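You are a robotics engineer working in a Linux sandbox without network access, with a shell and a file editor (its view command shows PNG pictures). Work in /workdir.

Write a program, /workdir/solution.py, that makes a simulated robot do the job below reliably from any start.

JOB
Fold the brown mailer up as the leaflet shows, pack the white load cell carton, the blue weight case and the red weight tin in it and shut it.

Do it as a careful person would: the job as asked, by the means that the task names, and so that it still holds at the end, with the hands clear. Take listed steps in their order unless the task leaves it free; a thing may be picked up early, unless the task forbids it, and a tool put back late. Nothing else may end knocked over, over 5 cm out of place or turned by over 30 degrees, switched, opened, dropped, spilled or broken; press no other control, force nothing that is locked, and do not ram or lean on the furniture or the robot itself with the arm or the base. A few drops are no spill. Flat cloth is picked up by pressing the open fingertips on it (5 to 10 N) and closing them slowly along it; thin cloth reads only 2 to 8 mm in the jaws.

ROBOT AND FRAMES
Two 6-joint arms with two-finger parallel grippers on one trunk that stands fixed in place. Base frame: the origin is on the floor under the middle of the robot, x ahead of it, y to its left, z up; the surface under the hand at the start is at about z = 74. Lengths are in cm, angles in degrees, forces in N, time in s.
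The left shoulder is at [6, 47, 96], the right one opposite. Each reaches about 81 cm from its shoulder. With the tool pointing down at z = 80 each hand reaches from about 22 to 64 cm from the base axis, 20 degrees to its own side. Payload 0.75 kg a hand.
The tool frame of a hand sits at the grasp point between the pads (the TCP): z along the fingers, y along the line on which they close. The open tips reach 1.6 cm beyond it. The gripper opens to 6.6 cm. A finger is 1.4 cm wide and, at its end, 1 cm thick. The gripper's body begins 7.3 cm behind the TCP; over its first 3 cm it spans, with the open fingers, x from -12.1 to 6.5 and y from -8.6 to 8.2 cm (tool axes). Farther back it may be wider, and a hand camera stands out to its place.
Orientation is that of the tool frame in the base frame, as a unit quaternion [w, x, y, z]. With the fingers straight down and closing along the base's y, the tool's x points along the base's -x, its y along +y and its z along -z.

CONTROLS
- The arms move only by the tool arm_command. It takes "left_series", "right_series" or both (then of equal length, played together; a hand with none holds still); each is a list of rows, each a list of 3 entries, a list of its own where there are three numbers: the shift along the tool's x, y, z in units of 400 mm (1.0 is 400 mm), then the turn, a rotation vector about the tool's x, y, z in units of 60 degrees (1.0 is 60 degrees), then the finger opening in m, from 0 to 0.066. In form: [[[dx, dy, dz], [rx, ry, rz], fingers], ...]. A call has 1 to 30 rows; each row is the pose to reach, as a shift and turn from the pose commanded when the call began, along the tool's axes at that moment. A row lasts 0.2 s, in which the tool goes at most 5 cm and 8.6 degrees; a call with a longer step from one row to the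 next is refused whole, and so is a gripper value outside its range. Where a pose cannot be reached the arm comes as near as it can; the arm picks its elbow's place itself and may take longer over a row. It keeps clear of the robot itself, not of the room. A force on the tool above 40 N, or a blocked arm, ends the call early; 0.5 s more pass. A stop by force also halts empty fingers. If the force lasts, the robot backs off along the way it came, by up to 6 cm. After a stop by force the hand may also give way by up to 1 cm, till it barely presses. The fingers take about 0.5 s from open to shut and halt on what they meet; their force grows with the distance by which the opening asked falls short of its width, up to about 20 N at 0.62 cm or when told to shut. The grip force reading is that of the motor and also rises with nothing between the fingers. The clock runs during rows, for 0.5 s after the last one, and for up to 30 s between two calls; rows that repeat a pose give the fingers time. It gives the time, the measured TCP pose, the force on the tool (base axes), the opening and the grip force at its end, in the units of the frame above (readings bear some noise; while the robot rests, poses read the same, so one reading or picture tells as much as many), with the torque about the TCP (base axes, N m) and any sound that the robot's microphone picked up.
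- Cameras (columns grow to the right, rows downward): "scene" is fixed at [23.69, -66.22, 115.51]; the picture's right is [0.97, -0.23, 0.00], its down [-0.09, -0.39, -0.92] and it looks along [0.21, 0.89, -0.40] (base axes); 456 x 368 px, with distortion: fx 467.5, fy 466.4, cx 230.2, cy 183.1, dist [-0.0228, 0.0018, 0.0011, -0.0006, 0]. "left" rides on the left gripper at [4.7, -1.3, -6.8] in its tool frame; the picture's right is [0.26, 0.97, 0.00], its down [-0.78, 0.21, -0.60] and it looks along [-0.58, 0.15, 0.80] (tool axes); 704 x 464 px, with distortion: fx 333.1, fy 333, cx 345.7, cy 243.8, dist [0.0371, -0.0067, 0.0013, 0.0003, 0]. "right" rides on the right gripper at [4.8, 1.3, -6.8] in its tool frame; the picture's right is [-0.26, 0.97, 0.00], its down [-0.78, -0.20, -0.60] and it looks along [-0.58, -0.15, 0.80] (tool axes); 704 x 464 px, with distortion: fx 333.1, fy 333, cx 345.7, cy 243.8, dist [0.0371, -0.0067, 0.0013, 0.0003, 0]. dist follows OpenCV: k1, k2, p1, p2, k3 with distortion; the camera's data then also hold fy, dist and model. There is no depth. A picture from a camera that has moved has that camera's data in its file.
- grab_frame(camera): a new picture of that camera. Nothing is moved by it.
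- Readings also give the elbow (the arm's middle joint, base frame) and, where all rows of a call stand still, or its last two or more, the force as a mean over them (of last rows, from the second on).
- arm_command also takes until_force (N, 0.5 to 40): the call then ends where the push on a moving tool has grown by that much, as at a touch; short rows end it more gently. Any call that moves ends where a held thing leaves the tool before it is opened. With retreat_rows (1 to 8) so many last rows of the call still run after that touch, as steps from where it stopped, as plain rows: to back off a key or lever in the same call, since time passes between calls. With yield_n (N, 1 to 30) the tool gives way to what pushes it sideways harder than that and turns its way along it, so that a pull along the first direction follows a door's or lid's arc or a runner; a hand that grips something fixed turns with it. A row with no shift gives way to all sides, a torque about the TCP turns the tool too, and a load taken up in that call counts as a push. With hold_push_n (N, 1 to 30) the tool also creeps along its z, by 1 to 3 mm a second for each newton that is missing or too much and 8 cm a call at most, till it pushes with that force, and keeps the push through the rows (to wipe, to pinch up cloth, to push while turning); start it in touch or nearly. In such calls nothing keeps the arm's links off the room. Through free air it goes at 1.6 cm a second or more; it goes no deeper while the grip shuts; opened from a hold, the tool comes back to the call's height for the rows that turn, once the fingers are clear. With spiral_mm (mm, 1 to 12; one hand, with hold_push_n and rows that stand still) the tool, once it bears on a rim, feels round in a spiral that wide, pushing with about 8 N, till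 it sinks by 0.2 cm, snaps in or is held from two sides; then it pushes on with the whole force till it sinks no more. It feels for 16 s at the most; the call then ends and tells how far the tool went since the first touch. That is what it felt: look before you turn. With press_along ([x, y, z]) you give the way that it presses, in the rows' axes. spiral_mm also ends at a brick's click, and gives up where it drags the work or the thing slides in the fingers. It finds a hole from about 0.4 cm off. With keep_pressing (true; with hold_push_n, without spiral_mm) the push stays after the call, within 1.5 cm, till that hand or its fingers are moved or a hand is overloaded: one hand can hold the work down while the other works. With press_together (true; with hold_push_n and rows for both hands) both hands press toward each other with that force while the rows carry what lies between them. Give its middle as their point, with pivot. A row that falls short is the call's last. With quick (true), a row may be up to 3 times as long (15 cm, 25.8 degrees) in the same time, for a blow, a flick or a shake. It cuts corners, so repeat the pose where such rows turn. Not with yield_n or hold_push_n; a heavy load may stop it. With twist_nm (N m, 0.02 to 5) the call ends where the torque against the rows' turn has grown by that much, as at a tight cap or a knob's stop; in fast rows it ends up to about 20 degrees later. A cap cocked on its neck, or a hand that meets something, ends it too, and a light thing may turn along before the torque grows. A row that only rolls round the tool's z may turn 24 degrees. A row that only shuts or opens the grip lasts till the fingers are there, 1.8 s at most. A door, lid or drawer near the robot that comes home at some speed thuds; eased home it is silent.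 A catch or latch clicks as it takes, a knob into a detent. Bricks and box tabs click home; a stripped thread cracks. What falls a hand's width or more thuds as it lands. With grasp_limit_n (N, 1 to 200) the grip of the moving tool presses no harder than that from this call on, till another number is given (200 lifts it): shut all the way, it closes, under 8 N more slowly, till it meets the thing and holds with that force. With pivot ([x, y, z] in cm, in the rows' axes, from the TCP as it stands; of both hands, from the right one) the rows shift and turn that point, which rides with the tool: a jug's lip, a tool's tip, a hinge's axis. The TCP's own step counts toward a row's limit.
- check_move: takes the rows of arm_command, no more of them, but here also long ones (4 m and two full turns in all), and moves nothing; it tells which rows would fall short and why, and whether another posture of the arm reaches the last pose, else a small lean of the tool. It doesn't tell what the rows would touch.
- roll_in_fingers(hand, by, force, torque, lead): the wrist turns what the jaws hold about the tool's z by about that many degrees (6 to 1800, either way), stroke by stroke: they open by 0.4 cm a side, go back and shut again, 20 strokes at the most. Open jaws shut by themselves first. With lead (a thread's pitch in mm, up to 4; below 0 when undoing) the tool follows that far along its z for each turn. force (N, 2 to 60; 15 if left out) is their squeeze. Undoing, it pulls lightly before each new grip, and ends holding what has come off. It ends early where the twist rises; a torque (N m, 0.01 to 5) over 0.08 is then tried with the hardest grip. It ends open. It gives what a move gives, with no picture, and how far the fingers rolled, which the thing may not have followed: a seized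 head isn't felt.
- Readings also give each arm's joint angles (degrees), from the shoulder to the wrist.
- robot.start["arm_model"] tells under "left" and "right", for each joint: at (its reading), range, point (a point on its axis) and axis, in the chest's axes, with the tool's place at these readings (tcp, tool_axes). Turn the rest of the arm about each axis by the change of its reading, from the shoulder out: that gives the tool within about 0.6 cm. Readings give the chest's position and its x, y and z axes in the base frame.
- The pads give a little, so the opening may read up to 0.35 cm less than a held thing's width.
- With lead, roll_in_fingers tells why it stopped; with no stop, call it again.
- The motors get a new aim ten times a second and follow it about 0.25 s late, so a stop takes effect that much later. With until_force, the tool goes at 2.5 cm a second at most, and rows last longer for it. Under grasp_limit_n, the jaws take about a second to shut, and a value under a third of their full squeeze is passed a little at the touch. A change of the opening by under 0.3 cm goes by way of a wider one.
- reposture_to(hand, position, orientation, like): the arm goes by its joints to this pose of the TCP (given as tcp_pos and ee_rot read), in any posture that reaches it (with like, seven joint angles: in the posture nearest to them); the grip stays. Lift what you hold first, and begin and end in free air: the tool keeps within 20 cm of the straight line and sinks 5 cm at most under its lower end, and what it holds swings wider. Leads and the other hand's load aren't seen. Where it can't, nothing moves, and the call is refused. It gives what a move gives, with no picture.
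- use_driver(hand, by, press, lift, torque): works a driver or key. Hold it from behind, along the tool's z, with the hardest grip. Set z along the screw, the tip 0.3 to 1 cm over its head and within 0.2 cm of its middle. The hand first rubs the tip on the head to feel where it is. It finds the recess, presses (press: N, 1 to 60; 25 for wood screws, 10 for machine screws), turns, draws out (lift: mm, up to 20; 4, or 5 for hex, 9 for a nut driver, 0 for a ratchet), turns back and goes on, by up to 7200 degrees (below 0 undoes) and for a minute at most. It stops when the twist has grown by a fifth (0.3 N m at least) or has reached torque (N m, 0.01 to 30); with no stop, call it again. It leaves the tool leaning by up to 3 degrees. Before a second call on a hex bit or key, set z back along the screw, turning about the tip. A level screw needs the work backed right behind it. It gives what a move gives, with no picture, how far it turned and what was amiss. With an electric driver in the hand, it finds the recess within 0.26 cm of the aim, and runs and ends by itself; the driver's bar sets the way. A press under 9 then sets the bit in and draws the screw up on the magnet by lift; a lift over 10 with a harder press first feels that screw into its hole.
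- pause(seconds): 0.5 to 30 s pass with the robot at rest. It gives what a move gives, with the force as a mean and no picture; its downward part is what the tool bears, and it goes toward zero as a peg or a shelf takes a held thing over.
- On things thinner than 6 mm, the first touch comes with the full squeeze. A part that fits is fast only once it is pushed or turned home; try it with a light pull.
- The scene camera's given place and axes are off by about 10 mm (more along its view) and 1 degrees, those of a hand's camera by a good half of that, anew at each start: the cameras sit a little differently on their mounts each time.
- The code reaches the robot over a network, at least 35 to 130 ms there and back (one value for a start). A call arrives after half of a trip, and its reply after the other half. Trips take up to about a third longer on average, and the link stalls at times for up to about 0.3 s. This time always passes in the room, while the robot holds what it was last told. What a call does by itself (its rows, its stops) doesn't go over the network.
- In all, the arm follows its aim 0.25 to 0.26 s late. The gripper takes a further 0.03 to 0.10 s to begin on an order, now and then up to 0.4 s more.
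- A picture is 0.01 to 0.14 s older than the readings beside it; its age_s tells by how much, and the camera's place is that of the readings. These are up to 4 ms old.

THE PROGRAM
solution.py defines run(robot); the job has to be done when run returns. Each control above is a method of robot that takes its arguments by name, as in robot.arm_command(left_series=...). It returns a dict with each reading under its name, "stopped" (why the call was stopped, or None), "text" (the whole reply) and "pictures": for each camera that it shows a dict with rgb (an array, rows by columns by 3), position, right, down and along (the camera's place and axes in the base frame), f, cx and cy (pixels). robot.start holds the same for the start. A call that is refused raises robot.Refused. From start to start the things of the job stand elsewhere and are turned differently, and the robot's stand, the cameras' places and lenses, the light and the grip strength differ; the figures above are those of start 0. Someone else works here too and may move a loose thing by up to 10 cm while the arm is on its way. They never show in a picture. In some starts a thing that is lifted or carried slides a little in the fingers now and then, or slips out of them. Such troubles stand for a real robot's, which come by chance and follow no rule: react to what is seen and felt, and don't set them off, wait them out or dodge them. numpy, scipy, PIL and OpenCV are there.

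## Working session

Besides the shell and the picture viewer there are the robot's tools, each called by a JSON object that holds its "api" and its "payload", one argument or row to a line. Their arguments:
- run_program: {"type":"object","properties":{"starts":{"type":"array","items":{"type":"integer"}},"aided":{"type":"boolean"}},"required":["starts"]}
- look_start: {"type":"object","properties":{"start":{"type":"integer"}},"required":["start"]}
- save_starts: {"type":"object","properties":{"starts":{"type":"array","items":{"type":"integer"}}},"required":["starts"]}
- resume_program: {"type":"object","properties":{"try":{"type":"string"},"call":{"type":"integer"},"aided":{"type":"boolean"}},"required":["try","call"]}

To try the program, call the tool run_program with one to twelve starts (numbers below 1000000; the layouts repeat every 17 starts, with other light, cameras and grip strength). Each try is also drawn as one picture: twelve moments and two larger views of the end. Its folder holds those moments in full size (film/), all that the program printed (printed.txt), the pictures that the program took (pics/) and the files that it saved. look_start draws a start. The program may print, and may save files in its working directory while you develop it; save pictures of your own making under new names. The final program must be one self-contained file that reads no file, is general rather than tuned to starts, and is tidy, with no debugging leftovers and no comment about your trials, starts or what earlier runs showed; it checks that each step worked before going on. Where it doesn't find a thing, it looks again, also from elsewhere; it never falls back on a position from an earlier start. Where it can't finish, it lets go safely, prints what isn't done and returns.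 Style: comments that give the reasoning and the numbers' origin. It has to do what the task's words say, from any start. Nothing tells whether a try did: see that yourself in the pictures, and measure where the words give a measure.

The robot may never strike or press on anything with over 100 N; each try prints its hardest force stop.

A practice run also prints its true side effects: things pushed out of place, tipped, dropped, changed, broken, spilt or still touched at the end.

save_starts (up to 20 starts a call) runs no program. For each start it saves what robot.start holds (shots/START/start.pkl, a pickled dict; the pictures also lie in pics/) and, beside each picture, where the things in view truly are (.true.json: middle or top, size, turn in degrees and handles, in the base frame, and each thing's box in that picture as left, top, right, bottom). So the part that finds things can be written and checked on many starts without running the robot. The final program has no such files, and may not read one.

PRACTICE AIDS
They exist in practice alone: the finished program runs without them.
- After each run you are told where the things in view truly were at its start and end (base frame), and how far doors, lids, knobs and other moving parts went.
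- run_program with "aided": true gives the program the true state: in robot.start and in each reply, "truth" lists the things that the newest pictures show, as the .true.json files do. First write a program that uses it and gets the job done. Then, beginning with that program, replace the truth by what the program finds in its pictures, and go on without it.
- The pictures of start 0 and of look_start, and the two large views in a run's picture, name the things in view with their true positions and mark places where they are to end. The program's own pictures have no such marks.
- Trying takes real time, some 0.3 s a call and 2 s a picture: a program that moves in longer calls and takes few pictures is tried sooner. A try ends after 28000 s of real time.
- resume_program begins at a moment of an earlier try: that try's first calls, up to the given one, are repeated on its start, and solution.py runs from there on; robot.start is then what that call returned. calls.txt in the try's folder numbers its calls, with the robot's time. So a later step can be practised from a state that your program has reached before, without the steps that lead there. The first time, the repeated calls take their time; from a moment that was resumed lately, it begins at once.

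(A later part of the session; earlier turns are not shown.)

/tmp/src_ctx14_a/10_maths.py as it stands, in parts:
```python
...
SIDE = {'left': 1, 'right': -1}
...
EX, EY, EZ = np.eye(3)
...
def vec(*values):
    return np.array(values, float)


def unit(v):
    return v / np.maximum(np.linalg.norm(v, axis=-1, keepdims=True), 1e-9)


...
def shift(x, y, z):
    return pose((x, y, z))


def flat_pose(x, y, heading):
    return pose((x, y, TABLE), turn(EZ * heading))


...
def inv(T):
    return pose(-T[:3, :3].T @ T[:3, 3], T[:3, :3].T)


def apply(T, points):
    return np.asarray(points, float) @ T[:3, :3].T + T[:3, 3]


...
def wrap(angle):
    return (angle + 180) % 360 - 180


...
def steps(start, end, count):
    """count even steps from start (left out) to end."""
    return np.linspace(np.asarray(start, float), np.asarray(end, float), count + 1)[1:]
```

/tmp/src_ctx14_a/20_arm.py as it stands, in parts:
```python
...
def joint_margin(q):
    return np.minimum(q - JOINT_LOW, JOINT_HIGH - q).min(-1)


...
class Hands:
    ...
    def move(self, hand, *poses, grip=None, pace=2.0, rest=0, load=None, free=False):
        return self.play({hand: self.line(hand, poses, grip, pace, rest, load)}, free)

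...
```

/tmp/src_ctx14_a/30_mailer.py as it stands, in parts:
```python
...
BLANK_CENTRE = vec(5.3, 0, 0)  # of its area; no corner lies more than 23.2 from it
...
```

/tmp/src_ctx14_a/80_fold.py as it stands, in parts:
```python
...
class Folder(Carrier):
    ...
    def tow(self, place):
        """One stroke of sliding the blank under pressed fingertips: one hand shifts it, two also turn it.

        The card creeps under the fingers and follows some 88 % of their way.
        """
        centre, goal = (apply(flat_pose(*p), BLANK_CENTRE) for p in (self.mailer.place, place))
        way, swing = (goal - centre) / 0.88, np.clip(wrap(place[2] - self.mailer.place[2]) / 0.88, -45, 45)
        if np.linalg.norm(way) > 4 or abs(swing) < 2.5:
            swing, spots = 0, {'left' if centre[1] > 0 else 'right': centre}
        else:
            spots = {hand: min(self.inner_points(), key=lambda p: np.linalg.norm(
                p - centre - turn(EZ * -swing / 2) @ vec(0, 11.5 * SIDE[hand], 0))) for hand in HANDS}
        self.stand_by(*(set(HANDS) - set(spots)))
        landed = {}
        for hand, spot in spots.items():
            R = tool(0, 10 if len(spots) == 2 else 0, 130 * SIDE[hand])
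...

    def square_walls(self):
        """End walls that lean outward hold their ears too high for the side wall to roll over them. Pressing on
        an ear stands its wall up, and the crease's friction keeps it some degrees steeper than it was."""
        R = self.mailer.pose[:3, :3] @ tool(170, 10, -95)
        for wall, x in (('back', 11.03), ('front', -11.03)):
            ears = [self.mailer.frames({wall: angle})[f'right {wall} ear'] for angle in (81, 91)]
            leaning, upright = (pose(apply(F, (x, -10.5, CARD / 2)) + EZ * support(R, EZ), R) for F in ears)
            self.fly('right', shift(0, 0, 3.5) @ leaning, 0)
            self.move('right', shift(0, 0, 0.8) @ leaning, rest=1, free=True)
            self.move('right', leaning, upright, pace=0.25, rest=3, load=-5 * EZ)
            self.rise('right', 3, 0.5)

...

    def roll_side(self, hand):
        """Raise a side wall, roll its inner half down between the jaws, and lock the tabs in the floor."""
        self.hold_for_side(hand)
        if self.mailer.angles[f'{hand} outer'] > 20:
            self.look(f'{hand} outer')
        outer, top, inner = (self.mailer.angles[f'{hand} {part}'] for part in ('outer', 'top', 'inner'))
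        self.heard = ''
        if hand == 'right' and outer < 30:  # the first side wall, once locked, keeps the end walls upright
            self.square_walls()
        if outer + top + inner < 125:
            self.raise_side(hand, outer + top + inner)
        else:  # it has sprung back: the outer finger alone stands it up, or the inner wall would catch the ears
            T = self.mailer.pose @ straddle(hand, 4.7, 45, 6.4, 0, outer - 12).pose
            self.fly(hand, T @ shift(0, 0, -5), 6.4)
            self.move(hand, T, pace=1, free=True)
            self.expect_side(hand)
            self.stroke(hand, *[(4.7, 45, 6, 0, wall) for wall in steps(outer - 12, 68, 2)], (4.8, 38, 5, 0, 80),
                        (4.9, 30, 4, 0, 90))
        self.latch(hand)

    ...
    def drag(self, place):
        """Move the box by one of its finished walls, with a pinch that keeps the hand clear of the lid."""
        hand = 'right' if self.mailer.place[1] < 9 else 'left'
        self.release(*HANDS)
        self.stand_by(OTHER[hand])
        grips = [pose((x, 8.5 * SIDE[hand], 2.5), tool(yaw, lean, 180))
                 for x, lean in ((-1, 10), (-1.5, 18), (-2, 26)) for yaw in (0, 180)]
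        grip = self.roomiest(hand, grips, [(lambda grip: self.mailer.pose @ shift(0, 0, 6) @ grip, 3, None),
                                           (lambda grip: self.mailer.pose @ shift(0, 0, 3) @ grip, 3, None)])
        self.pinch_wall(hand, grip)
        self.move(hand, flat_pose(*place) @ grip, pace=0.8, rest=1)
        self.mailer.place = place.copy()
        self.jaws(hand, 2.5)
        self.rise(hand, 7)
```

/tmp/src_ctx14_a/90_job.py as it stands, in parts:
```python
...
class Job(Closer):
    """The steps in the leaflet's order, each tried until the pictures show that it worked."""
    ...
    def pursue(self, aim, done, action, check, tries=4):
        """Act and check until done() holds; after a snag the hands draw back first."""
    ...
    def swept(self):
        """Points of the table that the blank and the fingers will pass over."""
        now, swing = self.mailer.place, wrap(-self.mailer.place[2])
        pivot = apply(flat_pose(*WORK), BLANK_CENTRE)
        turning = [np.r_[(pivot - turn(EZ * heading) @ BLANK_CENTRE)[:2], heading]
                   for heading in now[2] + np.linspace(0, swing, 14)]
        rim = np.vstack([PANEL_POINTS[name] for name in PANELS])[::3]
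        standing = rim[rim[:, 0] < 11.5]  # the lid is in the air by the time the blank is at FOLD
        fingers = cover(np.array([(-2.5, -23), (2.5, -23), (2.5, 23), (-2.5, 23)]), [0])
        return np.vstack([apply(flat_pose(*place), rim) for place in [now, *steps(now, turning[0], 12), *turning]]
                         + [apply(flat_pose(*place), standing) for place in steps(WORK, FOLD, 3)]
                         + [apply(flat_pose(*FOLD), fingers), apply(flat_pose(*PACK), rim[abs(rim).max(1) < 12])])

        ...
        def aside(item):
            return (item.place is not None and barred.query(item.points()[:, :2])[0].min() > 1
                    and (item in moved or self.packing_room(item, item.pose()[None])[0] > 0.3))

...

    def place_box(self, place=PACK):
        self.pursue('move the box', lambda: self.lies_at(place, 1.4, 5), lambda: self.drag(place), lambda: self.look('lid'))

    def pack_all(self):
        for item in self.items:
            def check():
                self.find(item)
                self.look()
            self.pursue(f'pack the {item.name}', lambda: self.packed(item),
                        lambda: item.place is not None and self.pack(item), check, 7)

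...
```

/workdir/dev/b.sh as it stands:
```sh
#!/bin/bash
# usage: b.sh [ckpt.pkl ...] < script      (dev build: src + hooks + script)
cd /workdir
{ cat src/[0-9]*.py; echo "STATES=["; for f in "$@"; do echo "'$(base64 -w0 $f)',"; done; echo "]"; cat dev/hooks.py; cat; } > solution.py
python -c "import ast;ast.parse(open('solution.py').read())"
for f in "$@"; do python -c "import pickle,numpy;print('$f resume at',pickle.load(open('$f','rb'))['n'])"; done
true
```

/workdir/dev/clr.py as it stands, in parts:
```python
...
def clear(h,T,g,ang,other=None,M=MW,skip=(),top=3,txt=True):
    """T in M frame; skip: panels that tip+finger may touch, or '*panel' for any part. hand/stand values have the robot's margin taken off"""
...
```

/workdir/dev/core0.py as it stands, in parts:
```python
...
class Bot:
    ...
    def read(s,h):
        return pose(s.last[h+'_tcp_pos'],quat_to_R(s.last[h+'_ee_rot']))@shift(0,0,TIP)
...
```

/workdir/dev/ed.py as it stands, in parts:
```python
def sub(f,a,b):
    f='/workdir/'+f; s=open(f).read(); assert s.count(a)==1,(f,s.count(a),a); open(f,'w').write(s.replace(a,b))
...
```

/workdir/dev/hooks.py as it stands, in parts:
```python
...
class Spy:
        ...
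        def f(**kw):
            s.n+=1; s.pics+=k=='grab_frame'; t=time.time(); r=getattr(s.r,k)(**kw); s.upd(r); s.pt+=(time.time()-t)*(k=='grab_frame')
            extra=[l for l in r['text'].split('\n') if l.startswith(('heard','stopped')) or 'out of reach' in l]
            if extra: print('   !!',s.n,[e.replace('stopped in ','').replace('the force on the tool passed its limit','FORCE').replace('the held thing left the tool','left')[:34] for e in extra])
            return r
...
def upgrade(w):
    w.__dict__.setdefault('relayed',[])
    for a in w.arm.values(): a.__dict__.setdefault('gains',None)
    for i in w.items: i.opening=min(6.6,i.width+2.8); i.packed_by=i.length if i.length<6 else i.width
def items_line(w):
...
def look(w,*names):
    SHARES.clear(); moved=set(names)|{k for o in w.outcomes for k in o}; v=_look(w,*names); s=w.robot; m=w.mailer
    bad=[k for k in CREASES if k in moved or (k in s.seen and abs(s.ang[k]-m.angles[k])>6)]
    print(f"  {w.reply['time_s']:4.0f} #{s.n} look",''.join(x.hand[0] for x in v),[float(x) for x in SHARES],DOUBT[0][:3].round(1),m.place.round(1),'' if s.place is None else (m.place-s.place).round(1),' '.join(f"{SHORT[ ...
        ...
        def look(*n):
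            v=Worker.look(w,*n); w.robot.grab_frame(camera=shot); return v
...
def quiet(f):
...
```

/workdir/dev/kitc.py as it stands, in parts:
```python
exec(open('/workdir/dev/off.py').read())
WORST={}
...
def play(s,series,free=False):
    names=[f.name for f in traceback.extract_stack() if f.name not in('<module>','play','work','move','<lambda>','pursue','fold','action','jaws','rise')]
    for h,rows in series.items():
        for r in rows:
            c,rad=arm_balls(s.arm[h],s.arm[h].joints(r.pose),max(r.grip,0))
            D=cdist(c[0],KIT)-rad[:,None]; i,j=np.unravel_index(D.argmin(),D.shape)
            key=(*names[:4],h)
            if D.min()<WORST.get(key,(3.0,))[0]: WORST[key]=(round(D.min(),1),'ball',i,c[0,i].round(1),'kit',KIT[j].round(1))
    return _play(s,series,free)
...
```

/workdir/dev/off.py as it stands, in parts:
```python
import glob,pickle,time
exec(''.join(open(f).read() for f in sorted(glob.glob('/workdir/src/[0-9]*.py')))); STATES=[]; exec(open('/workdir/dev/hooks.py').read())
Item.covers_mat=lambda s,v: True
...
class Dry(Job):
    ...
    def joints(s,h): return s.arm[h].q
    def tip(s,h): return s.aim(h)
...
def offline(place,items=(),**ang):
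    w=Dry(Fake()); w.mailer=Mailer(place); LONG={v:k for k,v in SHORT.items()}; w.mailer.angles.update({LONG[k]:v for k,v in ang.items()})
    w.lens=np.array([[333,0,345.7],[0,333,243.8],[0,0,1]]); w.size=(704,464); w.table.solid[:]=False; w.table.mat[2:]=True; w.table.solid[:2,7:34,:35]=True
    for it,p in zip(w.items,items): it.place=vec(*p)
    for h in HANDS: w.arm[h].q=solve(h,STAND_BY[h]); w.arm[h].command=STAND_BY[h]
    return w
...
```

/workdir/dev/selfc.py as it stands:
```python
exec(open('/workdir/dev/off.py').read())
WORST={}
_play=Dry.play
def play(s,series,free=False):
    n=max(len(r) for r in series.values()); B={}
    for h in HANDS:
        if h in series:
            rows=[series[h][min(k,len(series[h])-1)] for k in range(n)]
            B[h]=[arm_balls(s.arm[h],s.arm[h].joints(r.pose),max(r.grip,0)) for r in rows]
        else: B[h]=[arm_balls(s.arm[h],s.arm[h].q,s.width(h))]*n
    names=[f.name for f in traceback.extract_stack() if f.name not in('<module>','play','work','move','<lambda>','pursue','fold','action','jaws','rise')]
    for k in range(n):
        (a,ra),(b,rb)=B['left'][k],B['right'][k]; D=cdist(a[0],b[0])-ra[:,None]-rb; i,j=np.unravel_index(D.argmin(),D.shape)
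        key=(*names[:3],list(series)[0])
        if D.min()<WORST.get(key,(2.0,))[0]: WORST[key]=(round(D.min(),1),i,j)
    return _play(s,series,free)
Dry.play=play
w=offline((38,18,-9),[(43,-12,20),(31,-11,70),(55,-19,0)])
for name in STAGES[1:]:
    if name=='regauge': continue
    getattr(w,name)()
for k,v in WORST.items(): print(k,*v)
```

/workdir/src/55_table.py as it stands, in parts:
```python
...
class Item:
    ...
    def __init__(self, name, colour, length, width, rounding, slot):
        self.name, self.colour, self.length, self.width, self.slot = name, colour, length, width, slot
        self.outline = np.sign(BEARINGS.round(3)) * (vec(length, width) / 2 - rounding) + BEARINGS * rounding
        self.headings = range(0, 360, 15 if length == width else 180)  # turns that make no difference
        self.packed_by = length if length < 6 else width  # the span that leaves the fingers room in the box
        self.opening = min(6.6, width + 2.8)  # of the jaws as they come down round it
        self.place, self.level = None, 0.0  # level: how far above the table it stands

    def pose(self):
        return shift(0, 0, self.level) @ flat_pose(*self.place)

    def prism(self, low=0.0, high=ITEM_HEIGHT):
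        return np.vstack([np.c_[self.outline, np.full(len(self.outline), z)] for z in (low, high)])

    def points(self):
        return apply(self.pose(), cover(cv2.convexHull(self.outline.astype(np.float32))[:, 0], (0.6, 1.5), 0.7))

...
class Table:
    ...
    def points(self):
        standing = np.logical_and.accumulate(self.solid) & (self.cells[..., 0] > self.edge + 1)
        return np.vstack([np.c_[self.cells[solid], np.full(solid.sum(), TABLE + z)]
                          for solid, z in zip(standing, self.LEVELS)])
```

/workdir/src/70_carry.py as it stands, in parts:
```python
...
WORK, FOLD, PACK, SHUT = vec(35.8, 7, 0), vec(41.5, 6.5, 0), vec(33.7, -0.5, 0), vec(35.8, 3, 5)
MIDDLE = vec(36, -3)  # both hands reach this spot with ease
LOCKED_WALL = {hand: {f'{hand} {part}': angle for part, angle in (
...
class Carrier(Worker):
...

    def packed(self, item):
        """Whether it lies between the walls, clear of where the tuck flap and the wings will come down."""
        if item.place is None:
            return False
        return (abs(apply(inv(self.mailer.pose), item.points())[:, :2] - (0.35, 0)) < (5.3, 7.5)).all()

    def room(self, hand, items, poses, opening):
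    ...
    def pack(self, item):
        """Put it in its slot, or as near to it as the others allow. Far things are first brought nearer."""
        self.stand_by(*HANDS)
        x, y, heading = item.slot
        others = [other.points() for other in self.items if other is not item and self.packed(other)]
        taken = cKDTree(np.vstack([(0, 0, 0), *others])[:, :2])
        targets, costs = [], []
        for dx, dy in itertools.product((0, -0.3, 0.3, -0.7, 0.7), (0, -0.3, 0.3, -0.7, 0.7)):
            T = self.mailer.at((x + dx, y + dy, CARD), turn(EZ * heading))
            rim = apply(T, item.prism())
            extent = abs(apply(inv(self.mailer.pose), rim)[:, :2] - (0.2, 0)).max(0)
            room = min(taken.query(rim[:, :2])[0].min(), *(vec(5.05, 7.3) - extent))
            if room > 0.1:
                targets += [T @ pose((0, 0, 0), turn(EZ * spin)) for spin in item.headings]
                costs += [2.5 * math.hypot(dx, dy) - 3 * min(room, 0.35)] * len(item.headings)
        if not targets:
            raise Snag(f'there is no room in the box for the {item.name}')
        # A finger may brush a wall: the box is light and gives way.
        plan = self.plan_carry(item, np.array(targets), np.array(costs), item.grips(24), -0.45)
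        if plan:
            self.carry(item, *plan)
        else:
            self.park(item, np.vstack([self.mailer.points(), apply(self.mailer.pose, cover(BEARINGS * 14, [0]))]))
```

View /tmp/a.png

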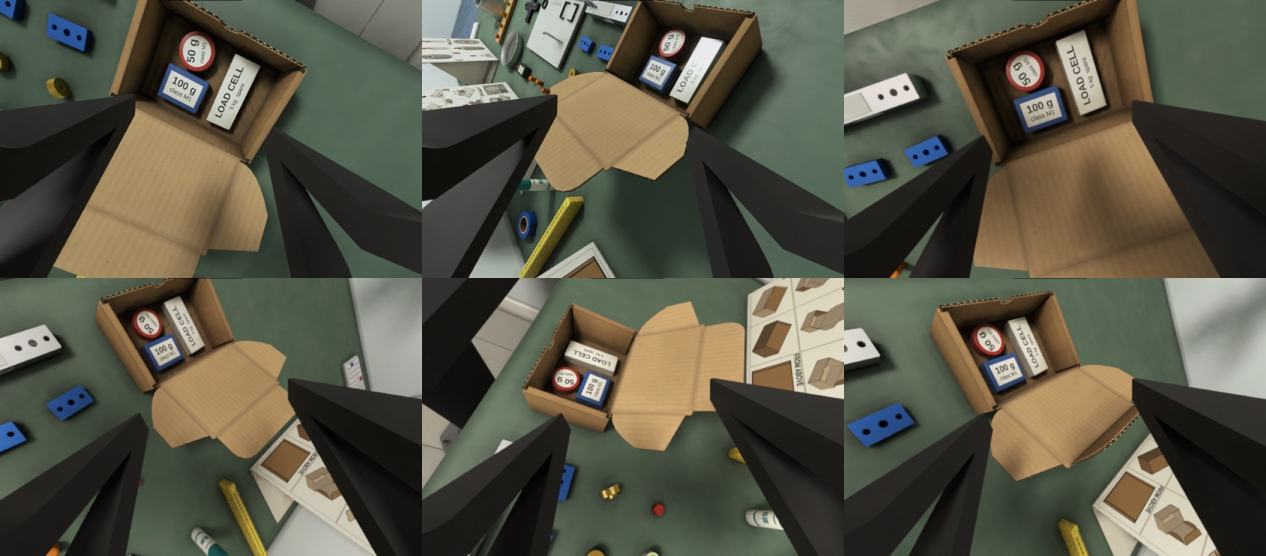

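```bash
cd /workdir; python - <<'E'
exec(open('/workdir/dev/ed.py').read())
sub('src/70_carry.py','''MIDDLE = vec(36, -3)''','''TURNING_ROOM = vec(0, 3, 0)  # the blank's corners swing 2.5 beyond its sides, so it is turned away from the loose parts
MIDDLE = vec(36, -3)''')
sub('src/80_fold.py','''        way, swing = (goal - centre) / 0.88, np.clip(wrap(place[2] - self.mailer.place[2]) / 0.88, -45, 45)
''','''        swing = np.clip(wrap(place[2] - self.mailer.place[2]) / 0.88, -45, 45)
        way = (goal + TURNING_ROOM * (abs(swing) > 10) - centre) / 0.88
''')
sub('src/90_job.py','''        pivot = apply(flat_pose(*WORK), BLANK_CENTRE)
''','''        pivot = apply(flat_pose(*WORK), BLANK_CENTRE) + TURNING_ROOM
''')
sub('src/90_job.py','''[now, *steps(now, turning[0], 12), *turning]]''','''[now, *steps(now, turning[0], 12), *turning, WORK]]''')
sub('src/80_fold.py','''    def square_walls(self):''','''    def make_way(self, hand):
        """Slide the mailer with the holding hand if the fingers that lift the side flap would land near something.

        Each cm nearer to the robot lets the right hand reach 0.6 farther to the left.
        """
        things = [self.table.points()] + [item.points() for item in self.items if item.place is not None]
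        ways = np.array([np.zeros(3)] + [FOLD + (-nearer, 0.6 * nearer - right, 0) - self.mailer.place
                                         for nearer in np.arange(0, 3.1, 0.5) for right in (0, 1, 2)]) * (1, 1, 0)
        landings = apply(self.mailer.pose, (0, 22.4 * SIDE[hand], 0)) + ways
        room = cKDTree(np.vstack(things)[:, :2]).query(landings[:, :2])[0]
        way = ways[(np.minimum(room, 3.2) - 0.15 * np.linalg.norm(ways, axis=1) - 0.2 * ways.any(1)).argmax()]
        if way.any():
            held = self.held
            self.move(held.hand, shift(*way) @ held.pose, pace=0.5, rest=1, load=unit(way) * 4 - held.force * EZ)
            self.held = held._replace(pose=shift(*way) @ held.pose, tip=self.tip(held.hand)[:3, 3])
            self.mailer.place = self.mailer.place + way
            self.look()

    def square_walls(self):''')
sub('src/80_fold.py','''        if hand == 'right' and outer < 30:  # the first''','''        if outer < 30:
            self.make_way(hand)
        if hand == 'right' and outer < 30:  # the first''')
sub('src/80_fold.py',"hand = 'right' if self.mailer.place[1] < 9 else 'left'","hand = 'right' if self.mailer.place[1] < 10 else 'left'")
sub('src/55_table.py','''        self.opening = min(6.6, width + 2.8)  # of the jaws as they come down round it
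        self.place, self.level = None, 0.0  # level: how far above the table it stands
''','''        self.place, self.level = None, 0.0  # level: how far above the table it stands

    @property
    def opening(self):
        """Of the jaws as they come down round it; in the box its neighbours leave little room."""
        return min(6.6, self.packed_by + (1.2 if self.level else 2.8))
''')
sub('dev/hooks.py',"i.opening=min(6.6,i.width+2.8); ","")
E
cat > /tmp/t3.py <<'E'
import sys
exec(open('/workdir/dev/off.py').read())
W={}
_play=Dry.play
def play(s,series,free=False):
    names=[f.name for f in traceback.extract_stack() if f.name not in('<module>','play','work','move','<lambda>','pursue','fold','action','jaws','rise','swing','stroke','touch')]
    if 'fly' not in names:
      for h,rows in series.items():
        q=s.arm[h].joints(np.array([r.pose for r in rows])); m=joint_margin(q).min()
        key=(*names[1:3],h); o=W.get(key,(99,99)); W[key]=(min(o[0],round(m)),min(o[1],round(abs(q[:,4]).min())))
    return _play(s,series,free)
Dry.play=play
for place in ((41.5,6.5,0),(38.5,8.3,0),(38.5,6.3,0),(40,7.4,3),(40,7.4,-3)):
    W.clear()
    w=offline(place,[(43,-32,20),(31,-31,70),(55,-29,0)],front=85,back=85,lid=-48,Lfear=87,Lbear=87,Rfear=87,Rbear=87)
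    for name in ('sides','place_box'): getattr(w,name)()
    print(place,'; '.join(' '.join(k)+str(v) for k,v in W.items()).replace('roll_side ',''))
E
python /tmp/t3.py
```

```text
     room right [5.9 6.4 5.4 5.9 5.2 3.5]
(41.5, 6.5, 0) hold_for_side left(25, 35); square_walls right(15, 55); raise_side right(12, 35); raise_side left(25, 35); latch right(8, 56); latch left(25, 35); press_ridge right(21, 65); hold_for_side right(12, 73); press_ridge left(38, 51); drag pinch_wall right(19, 60); drag right(20, 44)
     room right [5.9 6.1 5.4 3.5 5.2 1. ]
(38.5, 8.3, 0) hold_for_side left(20, 30); square_walls right(17, 55); raise_side right(13, 31); raise_side left(20, 30); latch right(9, 54); latch left(20, 30); press_ridge right(22, 64); hold_for_side right(13, 72); press_ridge left(37, 47); drag pinch_wall right(19, 61); drag right(21, 44)
     room right [5.9 6.1 5.4 3.5 5.2 1. ]
(38.5, 6.3, 0) hold_for_side left(21, 31); square_walls right(21, 52); raise_side right(17, 31); raise_side left(21, 31); latch right(14, 52); latch left(21, 31); press_ridge right(25, 61); hold_for_side right(17, 68); press_ridge left(38, 48); drag pinch_wall right(22, 57); drag right(24, 44)
     room right [5.9 6.3 5.4 5.  5.2 2.6]
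(40, 7.4, 3) hold_for_side left(21, 31); square_walls right(14, 56); raise_side right(12, 36); raise_side left(21, 31); latch right(8, 57); latch left(21, 31); press_ridge right(20, 66); hold_for_side right(12, 73); press_ridge left(38, 48); drag pinch_wall right(19, 60); drag right(20, 44)
     room right [5.9 6.6 5.4 4.3 5.2 1.9]
(40, 7.4, -3) hold_for_side left(25, 35); square_walls right(18, 54); raise_side right(13, 29); raise_side left(25, 35); latch right(10, 54); latch left(25, 35); press_ridge right(22, 64); hold_for_side right(13, 72); press_ridge left(40, 50); drag pinch_wall right(19, 61); drag right(21, 44)
```

```bash
cd /workdir; python - <<'E'
exec(open('/workdir/dev/ed.py').read())
sub('src/70_carry.py','''    def packed(self, item):
        """Whether it lies between the walls, clear of where the tuck flap and the wings will come down."""
        if item.place is None:
            return False
        return (abs(apply(inv(self.mailer.pose), item.points())[:, :2] - (0.35, 0)) < (5.3, 7.5)).all()
''','''    def packed(self, item, slack):
        """Whether it lies between the walls, at most slack into where the tuck flap and the wings will come down."""
        if item.place is None:
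            return False
        return (abs(apply(inv(self.mailer.pose), item.points())[:, :2] - (0.35, 0)) < vec(5.3, 7.5) + slack).all()
''')
sub('src/70_carry.py',"if other is not item and self.packed(other)]","if other is not item and self.packed(other, 1)]")
sub('src/90_job.py','''    def pack_all(self):
        for item in self.items:
''','''    def pack_all(self):
        """An item that will not be set right is left close to a wall in the end: the flap can nudge it aside."""
        for item in self.items:
''')
sub('src/90_job.py','''            self.pursue(f'pack the {item.name}', lambda: self.packed(item),
''','''            slacks = iter((0, 0, 0, 0.2, 0.4, 0.6, 0.6, 0.6))
            self.pursue(f'pack the {item.name}', lambda: self.packed(item, next(slacks)),
''')
E
grep -n "packed(" dev/hooks.py dev/off.py; sed -n 70,130p dev/hooks.py | cut -c1-260; cat src/85_lid.py
```

```text
    t=w.table; h=np.logical_and.accumulate(t.solid).sum(0); im=np.dstack([h*50,h*50+t.mat*60,h*50]).clip(0,255).astype(np.uint8); im=cv2.resize(im,None,fx=6,fy=6,interpolation=cv2.INTER_NEAREST)
    for P,c in [(w.mailer.points(),(60,140,220))]+[(i.points(),(0,0,255)) for i in w.items if i.place is not None]:
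        for p in P: cv2.circle(im,(int((p[1]-t.LOW[1]+.5)*6),int((p[0]-t.LOW[0]+.5)*6)),1,c,-1)
    cv2.line(im,(0,int((t.edge-20)*6)),(2000,int((t.edge-20)*6)),(255,0,0)); cv2.imwrite(name,im[::-1,::-1])
STAGES='survey make_room place_blank regauge back_wall front_wall ears sides place_box pack_all lid_flaps wings close'.split()
_carry=Job.carry
def carry(w,item,hand,grip,target):
    print(f'   carry {item.colour} {hand} lean {grip.lean} skew {grip.skew} w {grip.width}',item.place.round(1),'->',target[:2,3].round(1),round(heading_of(target))); _carry(w,item,hand,grip,target)
Job.carry=carry
_find=Job.find
def find(w,item): _find(w,item); print('   found',items_line(w).split(item.colour)[1][:44])
Job.find=find
def stages(robot,first='survey',last='close',prep=None):
    w=resume(Job,robot); t=time.time()
    if prep: prep(w)
    try:
        for name in STAGES[STAGES.index(first):STAGES.index(last)+1]:
            getattr(w,name)()
            if name=='survey': print('mailer',w.mailer.place.round(2),len(w.sightings),len(w.rests),'edge',w.table.edge,items_line(w)); draw_table(w)
            ckpt(w,name)
    except Exception: print(traceback.format_exc()[-900:])
    print('real',round(time.time()-t),'pic time',round(w.robot.pt)); return w

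def trace(method,keys,shot='scene'):
    "print the state after every play() inside that method"
    f=getattr(Job,method)
    def g(w,*a,**k):
        def play(series,free=False):
            names=[x.name for x in traceback.extract_stack()]
            try: return Hands.play(w,series,free)
            finally:
                if 'fly' not in names and 'touch' not in names:
                    h=list(series)[0]; say(w,[n for n in names[:-1] if n not in('work','move','jaws','rise')][-1][:6],h,keys)
        def look(*n):
            v=Worker.look(w,*n); w.robot.grab_frame(camera=shot); return v
        w.play=play; w.look=look; w.robot.grab_frame(camera=shot)
        try: return f(w,*a,**k)
        finally: del w.play,w.look
    setattr(Job,method,g)
def load(path):
    st=pickle.load(open(path,'rb')); w=Dry(Fake()); w.__dict__.update(unplain(pickle.loads(st['d']))); upgrade(w); return w

def quiet(f):
    "run(robot) with its prints in log.txt"
    def run(robot):
        import sys; out=sys.stdout; sys.stdout=open('log.txt','w',buffering=1)
        try: f(robot)
        except Exception: print(traceback.format_exc()[-700:])
        sys.stdout=out; print(open('log.txt').read()[-60:])
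    return run

def whole(robot):
    "the real run() with checkpoints after each stage"
    w=Job(Spy(robot)); t=time.time()
    try:
        for name in STAGES:
            getattr(w,'begin' if name=='survey' else name)()
            if name=='survey': print('mailer',w.mailer.place.round(2),len(w.sightings),len(w.rests),'edge',w.table.edge,items_line(w)); draw_table(w)
            ckpt(w,name)
        print('ALL DONE')
    except GiveUp as e: print('GIVEUP',e); w.give_up()


# ---------------------------------------------------------------------------------------------- the lid

WINGS = ('left wing', 'right wing')


def astride(F, outward, along, grip, roll, tilt, inset, flip):
    """Jaws across a crease of the lid, whose point F is: one finger on the lid, inset from it, one on the flap.

    The closing line is rolled that far from the lid's plane, and the hand tilted along the crease.
    """
    (c, s), (c_tilt, s_tilt) = cos_sin(roll), cos_sin(tilt)
    jaw, back = outward * c + EZ * s, outward * s - EZ * c
    y, z = jaw * flip, -(back * c_tilt + along * s_tilt)
    return F @ pose(-outward * inset - EZ * CARD / 2 + jaw * grip / 2 + back * 0.7 * s_tilt, np.c_[np.cross(y, z), y, z])


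def squeeze(angle, reach, roll, slack):
    """The inset and the opening with which rolled jaws hold a flap at that angle, reach cm from its crease."""
    (c, s), (c_roll, s_roll) = cos_sin(angle), cos_sin(roll)
    depth = reach * s + (1 - c) * CARD / 2 + slack
    return depth * c_roll / s_roll - reach * c - s * CARD / 2, depth / s_roll


def wing_grips(hand, skews):
    """Pinches of a wing with the fingers in its plane, askew towards the lid's free end."""
    s = SIDE[hand]
    return [pose((17.6, s * 10.5, CARD / 2), turn(EZ * -s * skew) @ tool(0, 90, 90 * s)) for skew in skews]


class Closer(Folder):
    """Creases the lid's flaps and shuts it. The empty-handed box slides at 1 N, so nothing here pushes it one way."""

    def crease(self, hand, name, grips, course, place=None):
        """Pinch a flap, carry it through the course of (its angle, the lid's, seconds there), and then to a place."""
        def changes(key):
            return {name: key[0], 'lid': key[1]}

        def stance(key, grip):
            return self.mailer.frames(changes(key))[name] @ grip

        self.stand_by(OTHER[hand])
        course = [(max(-8, self.mailer.angles[name]), self.mailer.angles['lid'], 0), *course]
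        keys = [course[0], *(key for a, b in zip(course, course[1:]) for key in steps(a, b, 6))]
        grip = self.roomiest(hand, grips, [(lambda grip, key=key: stance(key, grip), 1, changes(key)) for key in keys])
        T = stance(course[0], grip)
        self.fly(hand, T @ shift(0, 0, -4), 4.5)
        self.move(hand, T @ shift(0, 0, -1), pace=1.2, free=True)
        self.move(hand, T, rest=1)
        self.jaws(hand, 0)
        if self.width(hand) < 0.08:
            raise Snag(f'the fingers missed the {name} flap')
        self.outcomes = [{name: 70, 'lid': course[-1][1] - 2}, changes(course[0])]
        for a, b in zip(course, course[1:]):
            if not self.move(hand, *[stance(key, grip) for key in steps(a, b, 11)], pace=1, rest=1):
                raise Snag(f'the {name} flap slipped out of the fingers')
            if b[2]:
                self.wait(b[2])
        if place is not None:
            self.move(hand, flat_pose(*place) @ inv(self.mailer.pose) @ self.aim(hand), pace=0.5, rest=1)
            self.mailer.place = place.copy()
        self.jaws(hand, 3)
        self.move(hand, self.aim(hand) @ shift(0, 0, -5), pace=1.2)

    # The flaps are left at about 70 degrees: they then spring against the walls, and that holds the lid shut.
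    def crease_tuck(self):
        grips = [pose((25.8, -5.2, CARD / 2), turn(EZ * skew) @ tool(180, 90, -90)) for skew in (10, 15, 20, 30)]
        self.crease('right', 'tuck', grips, [(50, -48, 0), (120, -40, DWELL), (74, -44, 0)])

    def crease_wing(self, hand):
        lid = self.mailer.angles['lid']
        self.crease(hand, hand + ' wing', wing_grips(hand, (5, 9, 12, 15, 19, 23)),
                    [(50, lid, 0), (120, lid + 4, DWELL), (72, lid + 4, 0)])

    def raise_lid(self):
        """Stand the lid up by its left wing, which also serves to move the box to where it is shut."""
        course = [(70, 26, DWELL)] * int(self.mailer.angles['lid'] < -5) + [(70, max(8, self.mailer.angles['lid']), 0)]
        self.crease('left', 'left wing', wing_grips('left', (36, 40, 45, 52)), course, SHUT)

    def follow(self, rows_of, course, count=8):
        """Play, for each hand, the rows that its function makes of the keys along the course."""
        for a, b in zip(course, course[1:]):
            for _ in range(2):
                if self.play({hand: [row(*key) for key in steps(a, b, count)] for hand, row in rows_of.items()}):
                    break
                a = b

    def best_variant(self, hand, row, variants, course):
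        keys = [course[0], *(key for a, b in zip(course, course[1:]) for key in steps(a, b, 2))]
        variant = self.roomiest(hand, variants, [(lambda variant, key=key: row(*key, variant).pose, 4, {'lid': key[0]})
                                                 for key in keys])
        return lambda *key: row(*key, variant)

    def lower_wings(self):
        """Each hand squeezes a wing under the lid, and both swing the lid down till the walls hold the wings."""
        def rows(hand):
            def row(lid, inset, grip, roll, slack, force, variant):
                s = SIDE[hand]
                F = self.mailer.frames({'lid': lid})['lid'] @ shift(19, s * 7.7, CARD / 2 - slack)
                tilt = np.interp(lid, (0, 65), (abs(variant), 15))
                return Row(astride(F, EY * s, EX, grip, roll, tilt, inset, np.sign(variant)), grip, -force * s * F[:3, 1])
            return self.best_variant(hand, row, (35, -35, 45, -45, 55, -55), course)

        def key(wing, lid, slack, force):
            return lid, *squeeze(wing, 3.3, 62, slack), 62, slack, force

        start, inset = self.mailer.angles['lid'], squeeze(118, 3.3, 62, 0)[0]
        loose = key(min(self.mailer.angles[name] for name in WINGS) - 7, start, 0.5, 0)
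        course = [np.subtract(loose, (0, 2.5, 0, 0, 0, 0)), loose, key(80, start, 0.4, 1.5), key(100, start, 0.2, 1.5),
                  *[key(118, max(start, lid), 0, 1.5) for lid in (start + 2, 25, 45, 66)], (66, inset, 4.3, 28, 0, 0)]
        self.stand_by(*HANDS)
        rows_of = {}
        for hand in HANDS:
            rows_of[hand] = rows(hand)
            self.fly(hand, *rows_of[hand](*course[0])[:2])
        self.outcomes = [{'lid': 46, **dict.fromkeys(WINGS, 87)}, {'lid': 20, **dict.fromkeys(WINGS, 72)}]
        self.follow(rows_of, course)
        self.move('right', shift(0, -8, 6) @ self.aim('right'))
        # Held down for a while, the lid's crease sets far enough for the wings to stay between the walls.
        down = [(lid, inset, 4.3, roll, 0, 0) for lid, roll in ((66, 28), (70, 8), (80, 3), (52, 3), (40, 3))]
        self.follow({'left': rows_of['left']}, down[:3], 10)
        self.wait(30)
        self.follow({'left': rows_of['left']}, down[2:], 10)
        self.move('left', shift(0, 3, 4) @ self.aim('left'))

    def shut(self):
        """The left hand backs the box up; the right squeezes the tuck flap under the lid and steers it in."""
        def row(lid, inset, grip, roll, slack, force, press, variant):
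            F = self.mailer.frames({'lid': lid})['lid'] @ shift(22.35, -1.5, CARD / 2 - slack)
            return Row(astride(F, EX, -EY, grip, roll, abs(variant), inset, np.sign(variant)), grip,
                       -force * F[:3, 0] - press * EZ)

        def key(tuck, lid, slack, force):
            return lid, *squeeze(tuck, 3, 55, slack), 55, slack, force, 0

        self.stand_by('right')
        wall = turn(EY * (90 - self.mailer.angles['back']))
        T = self.mailer.at(vec(5.8, -1.2, 0) + wall @ vec(0.64, 0, 3.2), wall @ turn(EX * -33) @ tool(0, 24, 0))
        self.fly('left', shift(2, 0, 3) @ T, 6)
        self.move('left', shift(0.6, 0, 0) @ T, pace=1, free=True)
        self.move('left', T, pace=0.3, rest=1)
        start, inset = self.mailer.angles['lid'], squeeze(108, 3, 55, 0)[0]
        loose = key(self.mailer.angles['tuck'] - 11, start, 0.6, 0)
        high = np.clip(start, 48, 58)  # up to here the flap swings in over the front wall
        course = [np.subtract(loose, (0, 2.5, 0, 0, 0, 0, 0)), loose, key(80, max(start, 48), 0.4, 2.5),
                  key(100, high, 0.2, 2.5), key(112, high + 2, 0, 2.5), key(110, 62, 0, 2.5), key(108, 74, 0, 2.5),
                  (78, inset, 4.3, 25, 0, 0, 1), (86, inset, 4.3, -5, 0, 0, 2), (94, inset, 4.3, -8, 0, 0, 6)]
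        right = self.best_variant('right', row, (17, 10, 24, -17, -10, -24), course)
        self.fly('right', *right(*course[0])[:2])
        self.outcomes = [{'lid': 95, 'tuck': 83}, {'lid': 70, 'tuck': 72}, {'lid': 46, 'tuck': 72}]
        self.follow({'right': right}, course)
        self.wait(DWELL)
        self.rise('right', 6, 0.5)
        self.move('left', shift(2, 0, 4) @ self.aim('left'))

    def press_lid(self):
        """Press the lid home with a fingertip. Returns whether it lay level between the walls then."""
        hand = 'left' if self.mailer.place[1] > 0 else 'right'
        R = tool(0, 8, 110 * SIDE[hand])
        T = self.mailer.at((-3.3, 0, 5.8 + support(R, EZ)), R)
        self.stand_by(OTHER[hand])
        self.fly(hand, shift(0, 0, 4.5) @ T, 0)
        self.outcomes = [{'lid': 95}, {'lid': 70}]
        self.move(hand, shift(0, 0, 0.5) @ T, pace=0.6)
        self.move(hand, T, pace=0.2, rest=3, load=-7 * EZ)
        level = self.tip(hand)[2, 3] < T[2, 3] + 0.4
        self.wait(DWELL)
        self.rise(hand, 5, 0.5)
        return level
```

```bash
cd /workdir; python dev/selfc.py | grep -v " room\|carry" | head -20; dev/b.sh <<'E'
_mw=Job.make_way
def make_way(w,h):
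    p=w.mailer.place.copy(); _mw(w,h); print('   make_way',h,p.round(1),'->',w.mailer.place.round(1))
Job.make_way=make_way
run=quiet(whole)
E
```

```text
     tight fly left -0.7 raise_back
('front_wall', 'raise_front', 'lift_flap', 'left') 2.0 7 7
```

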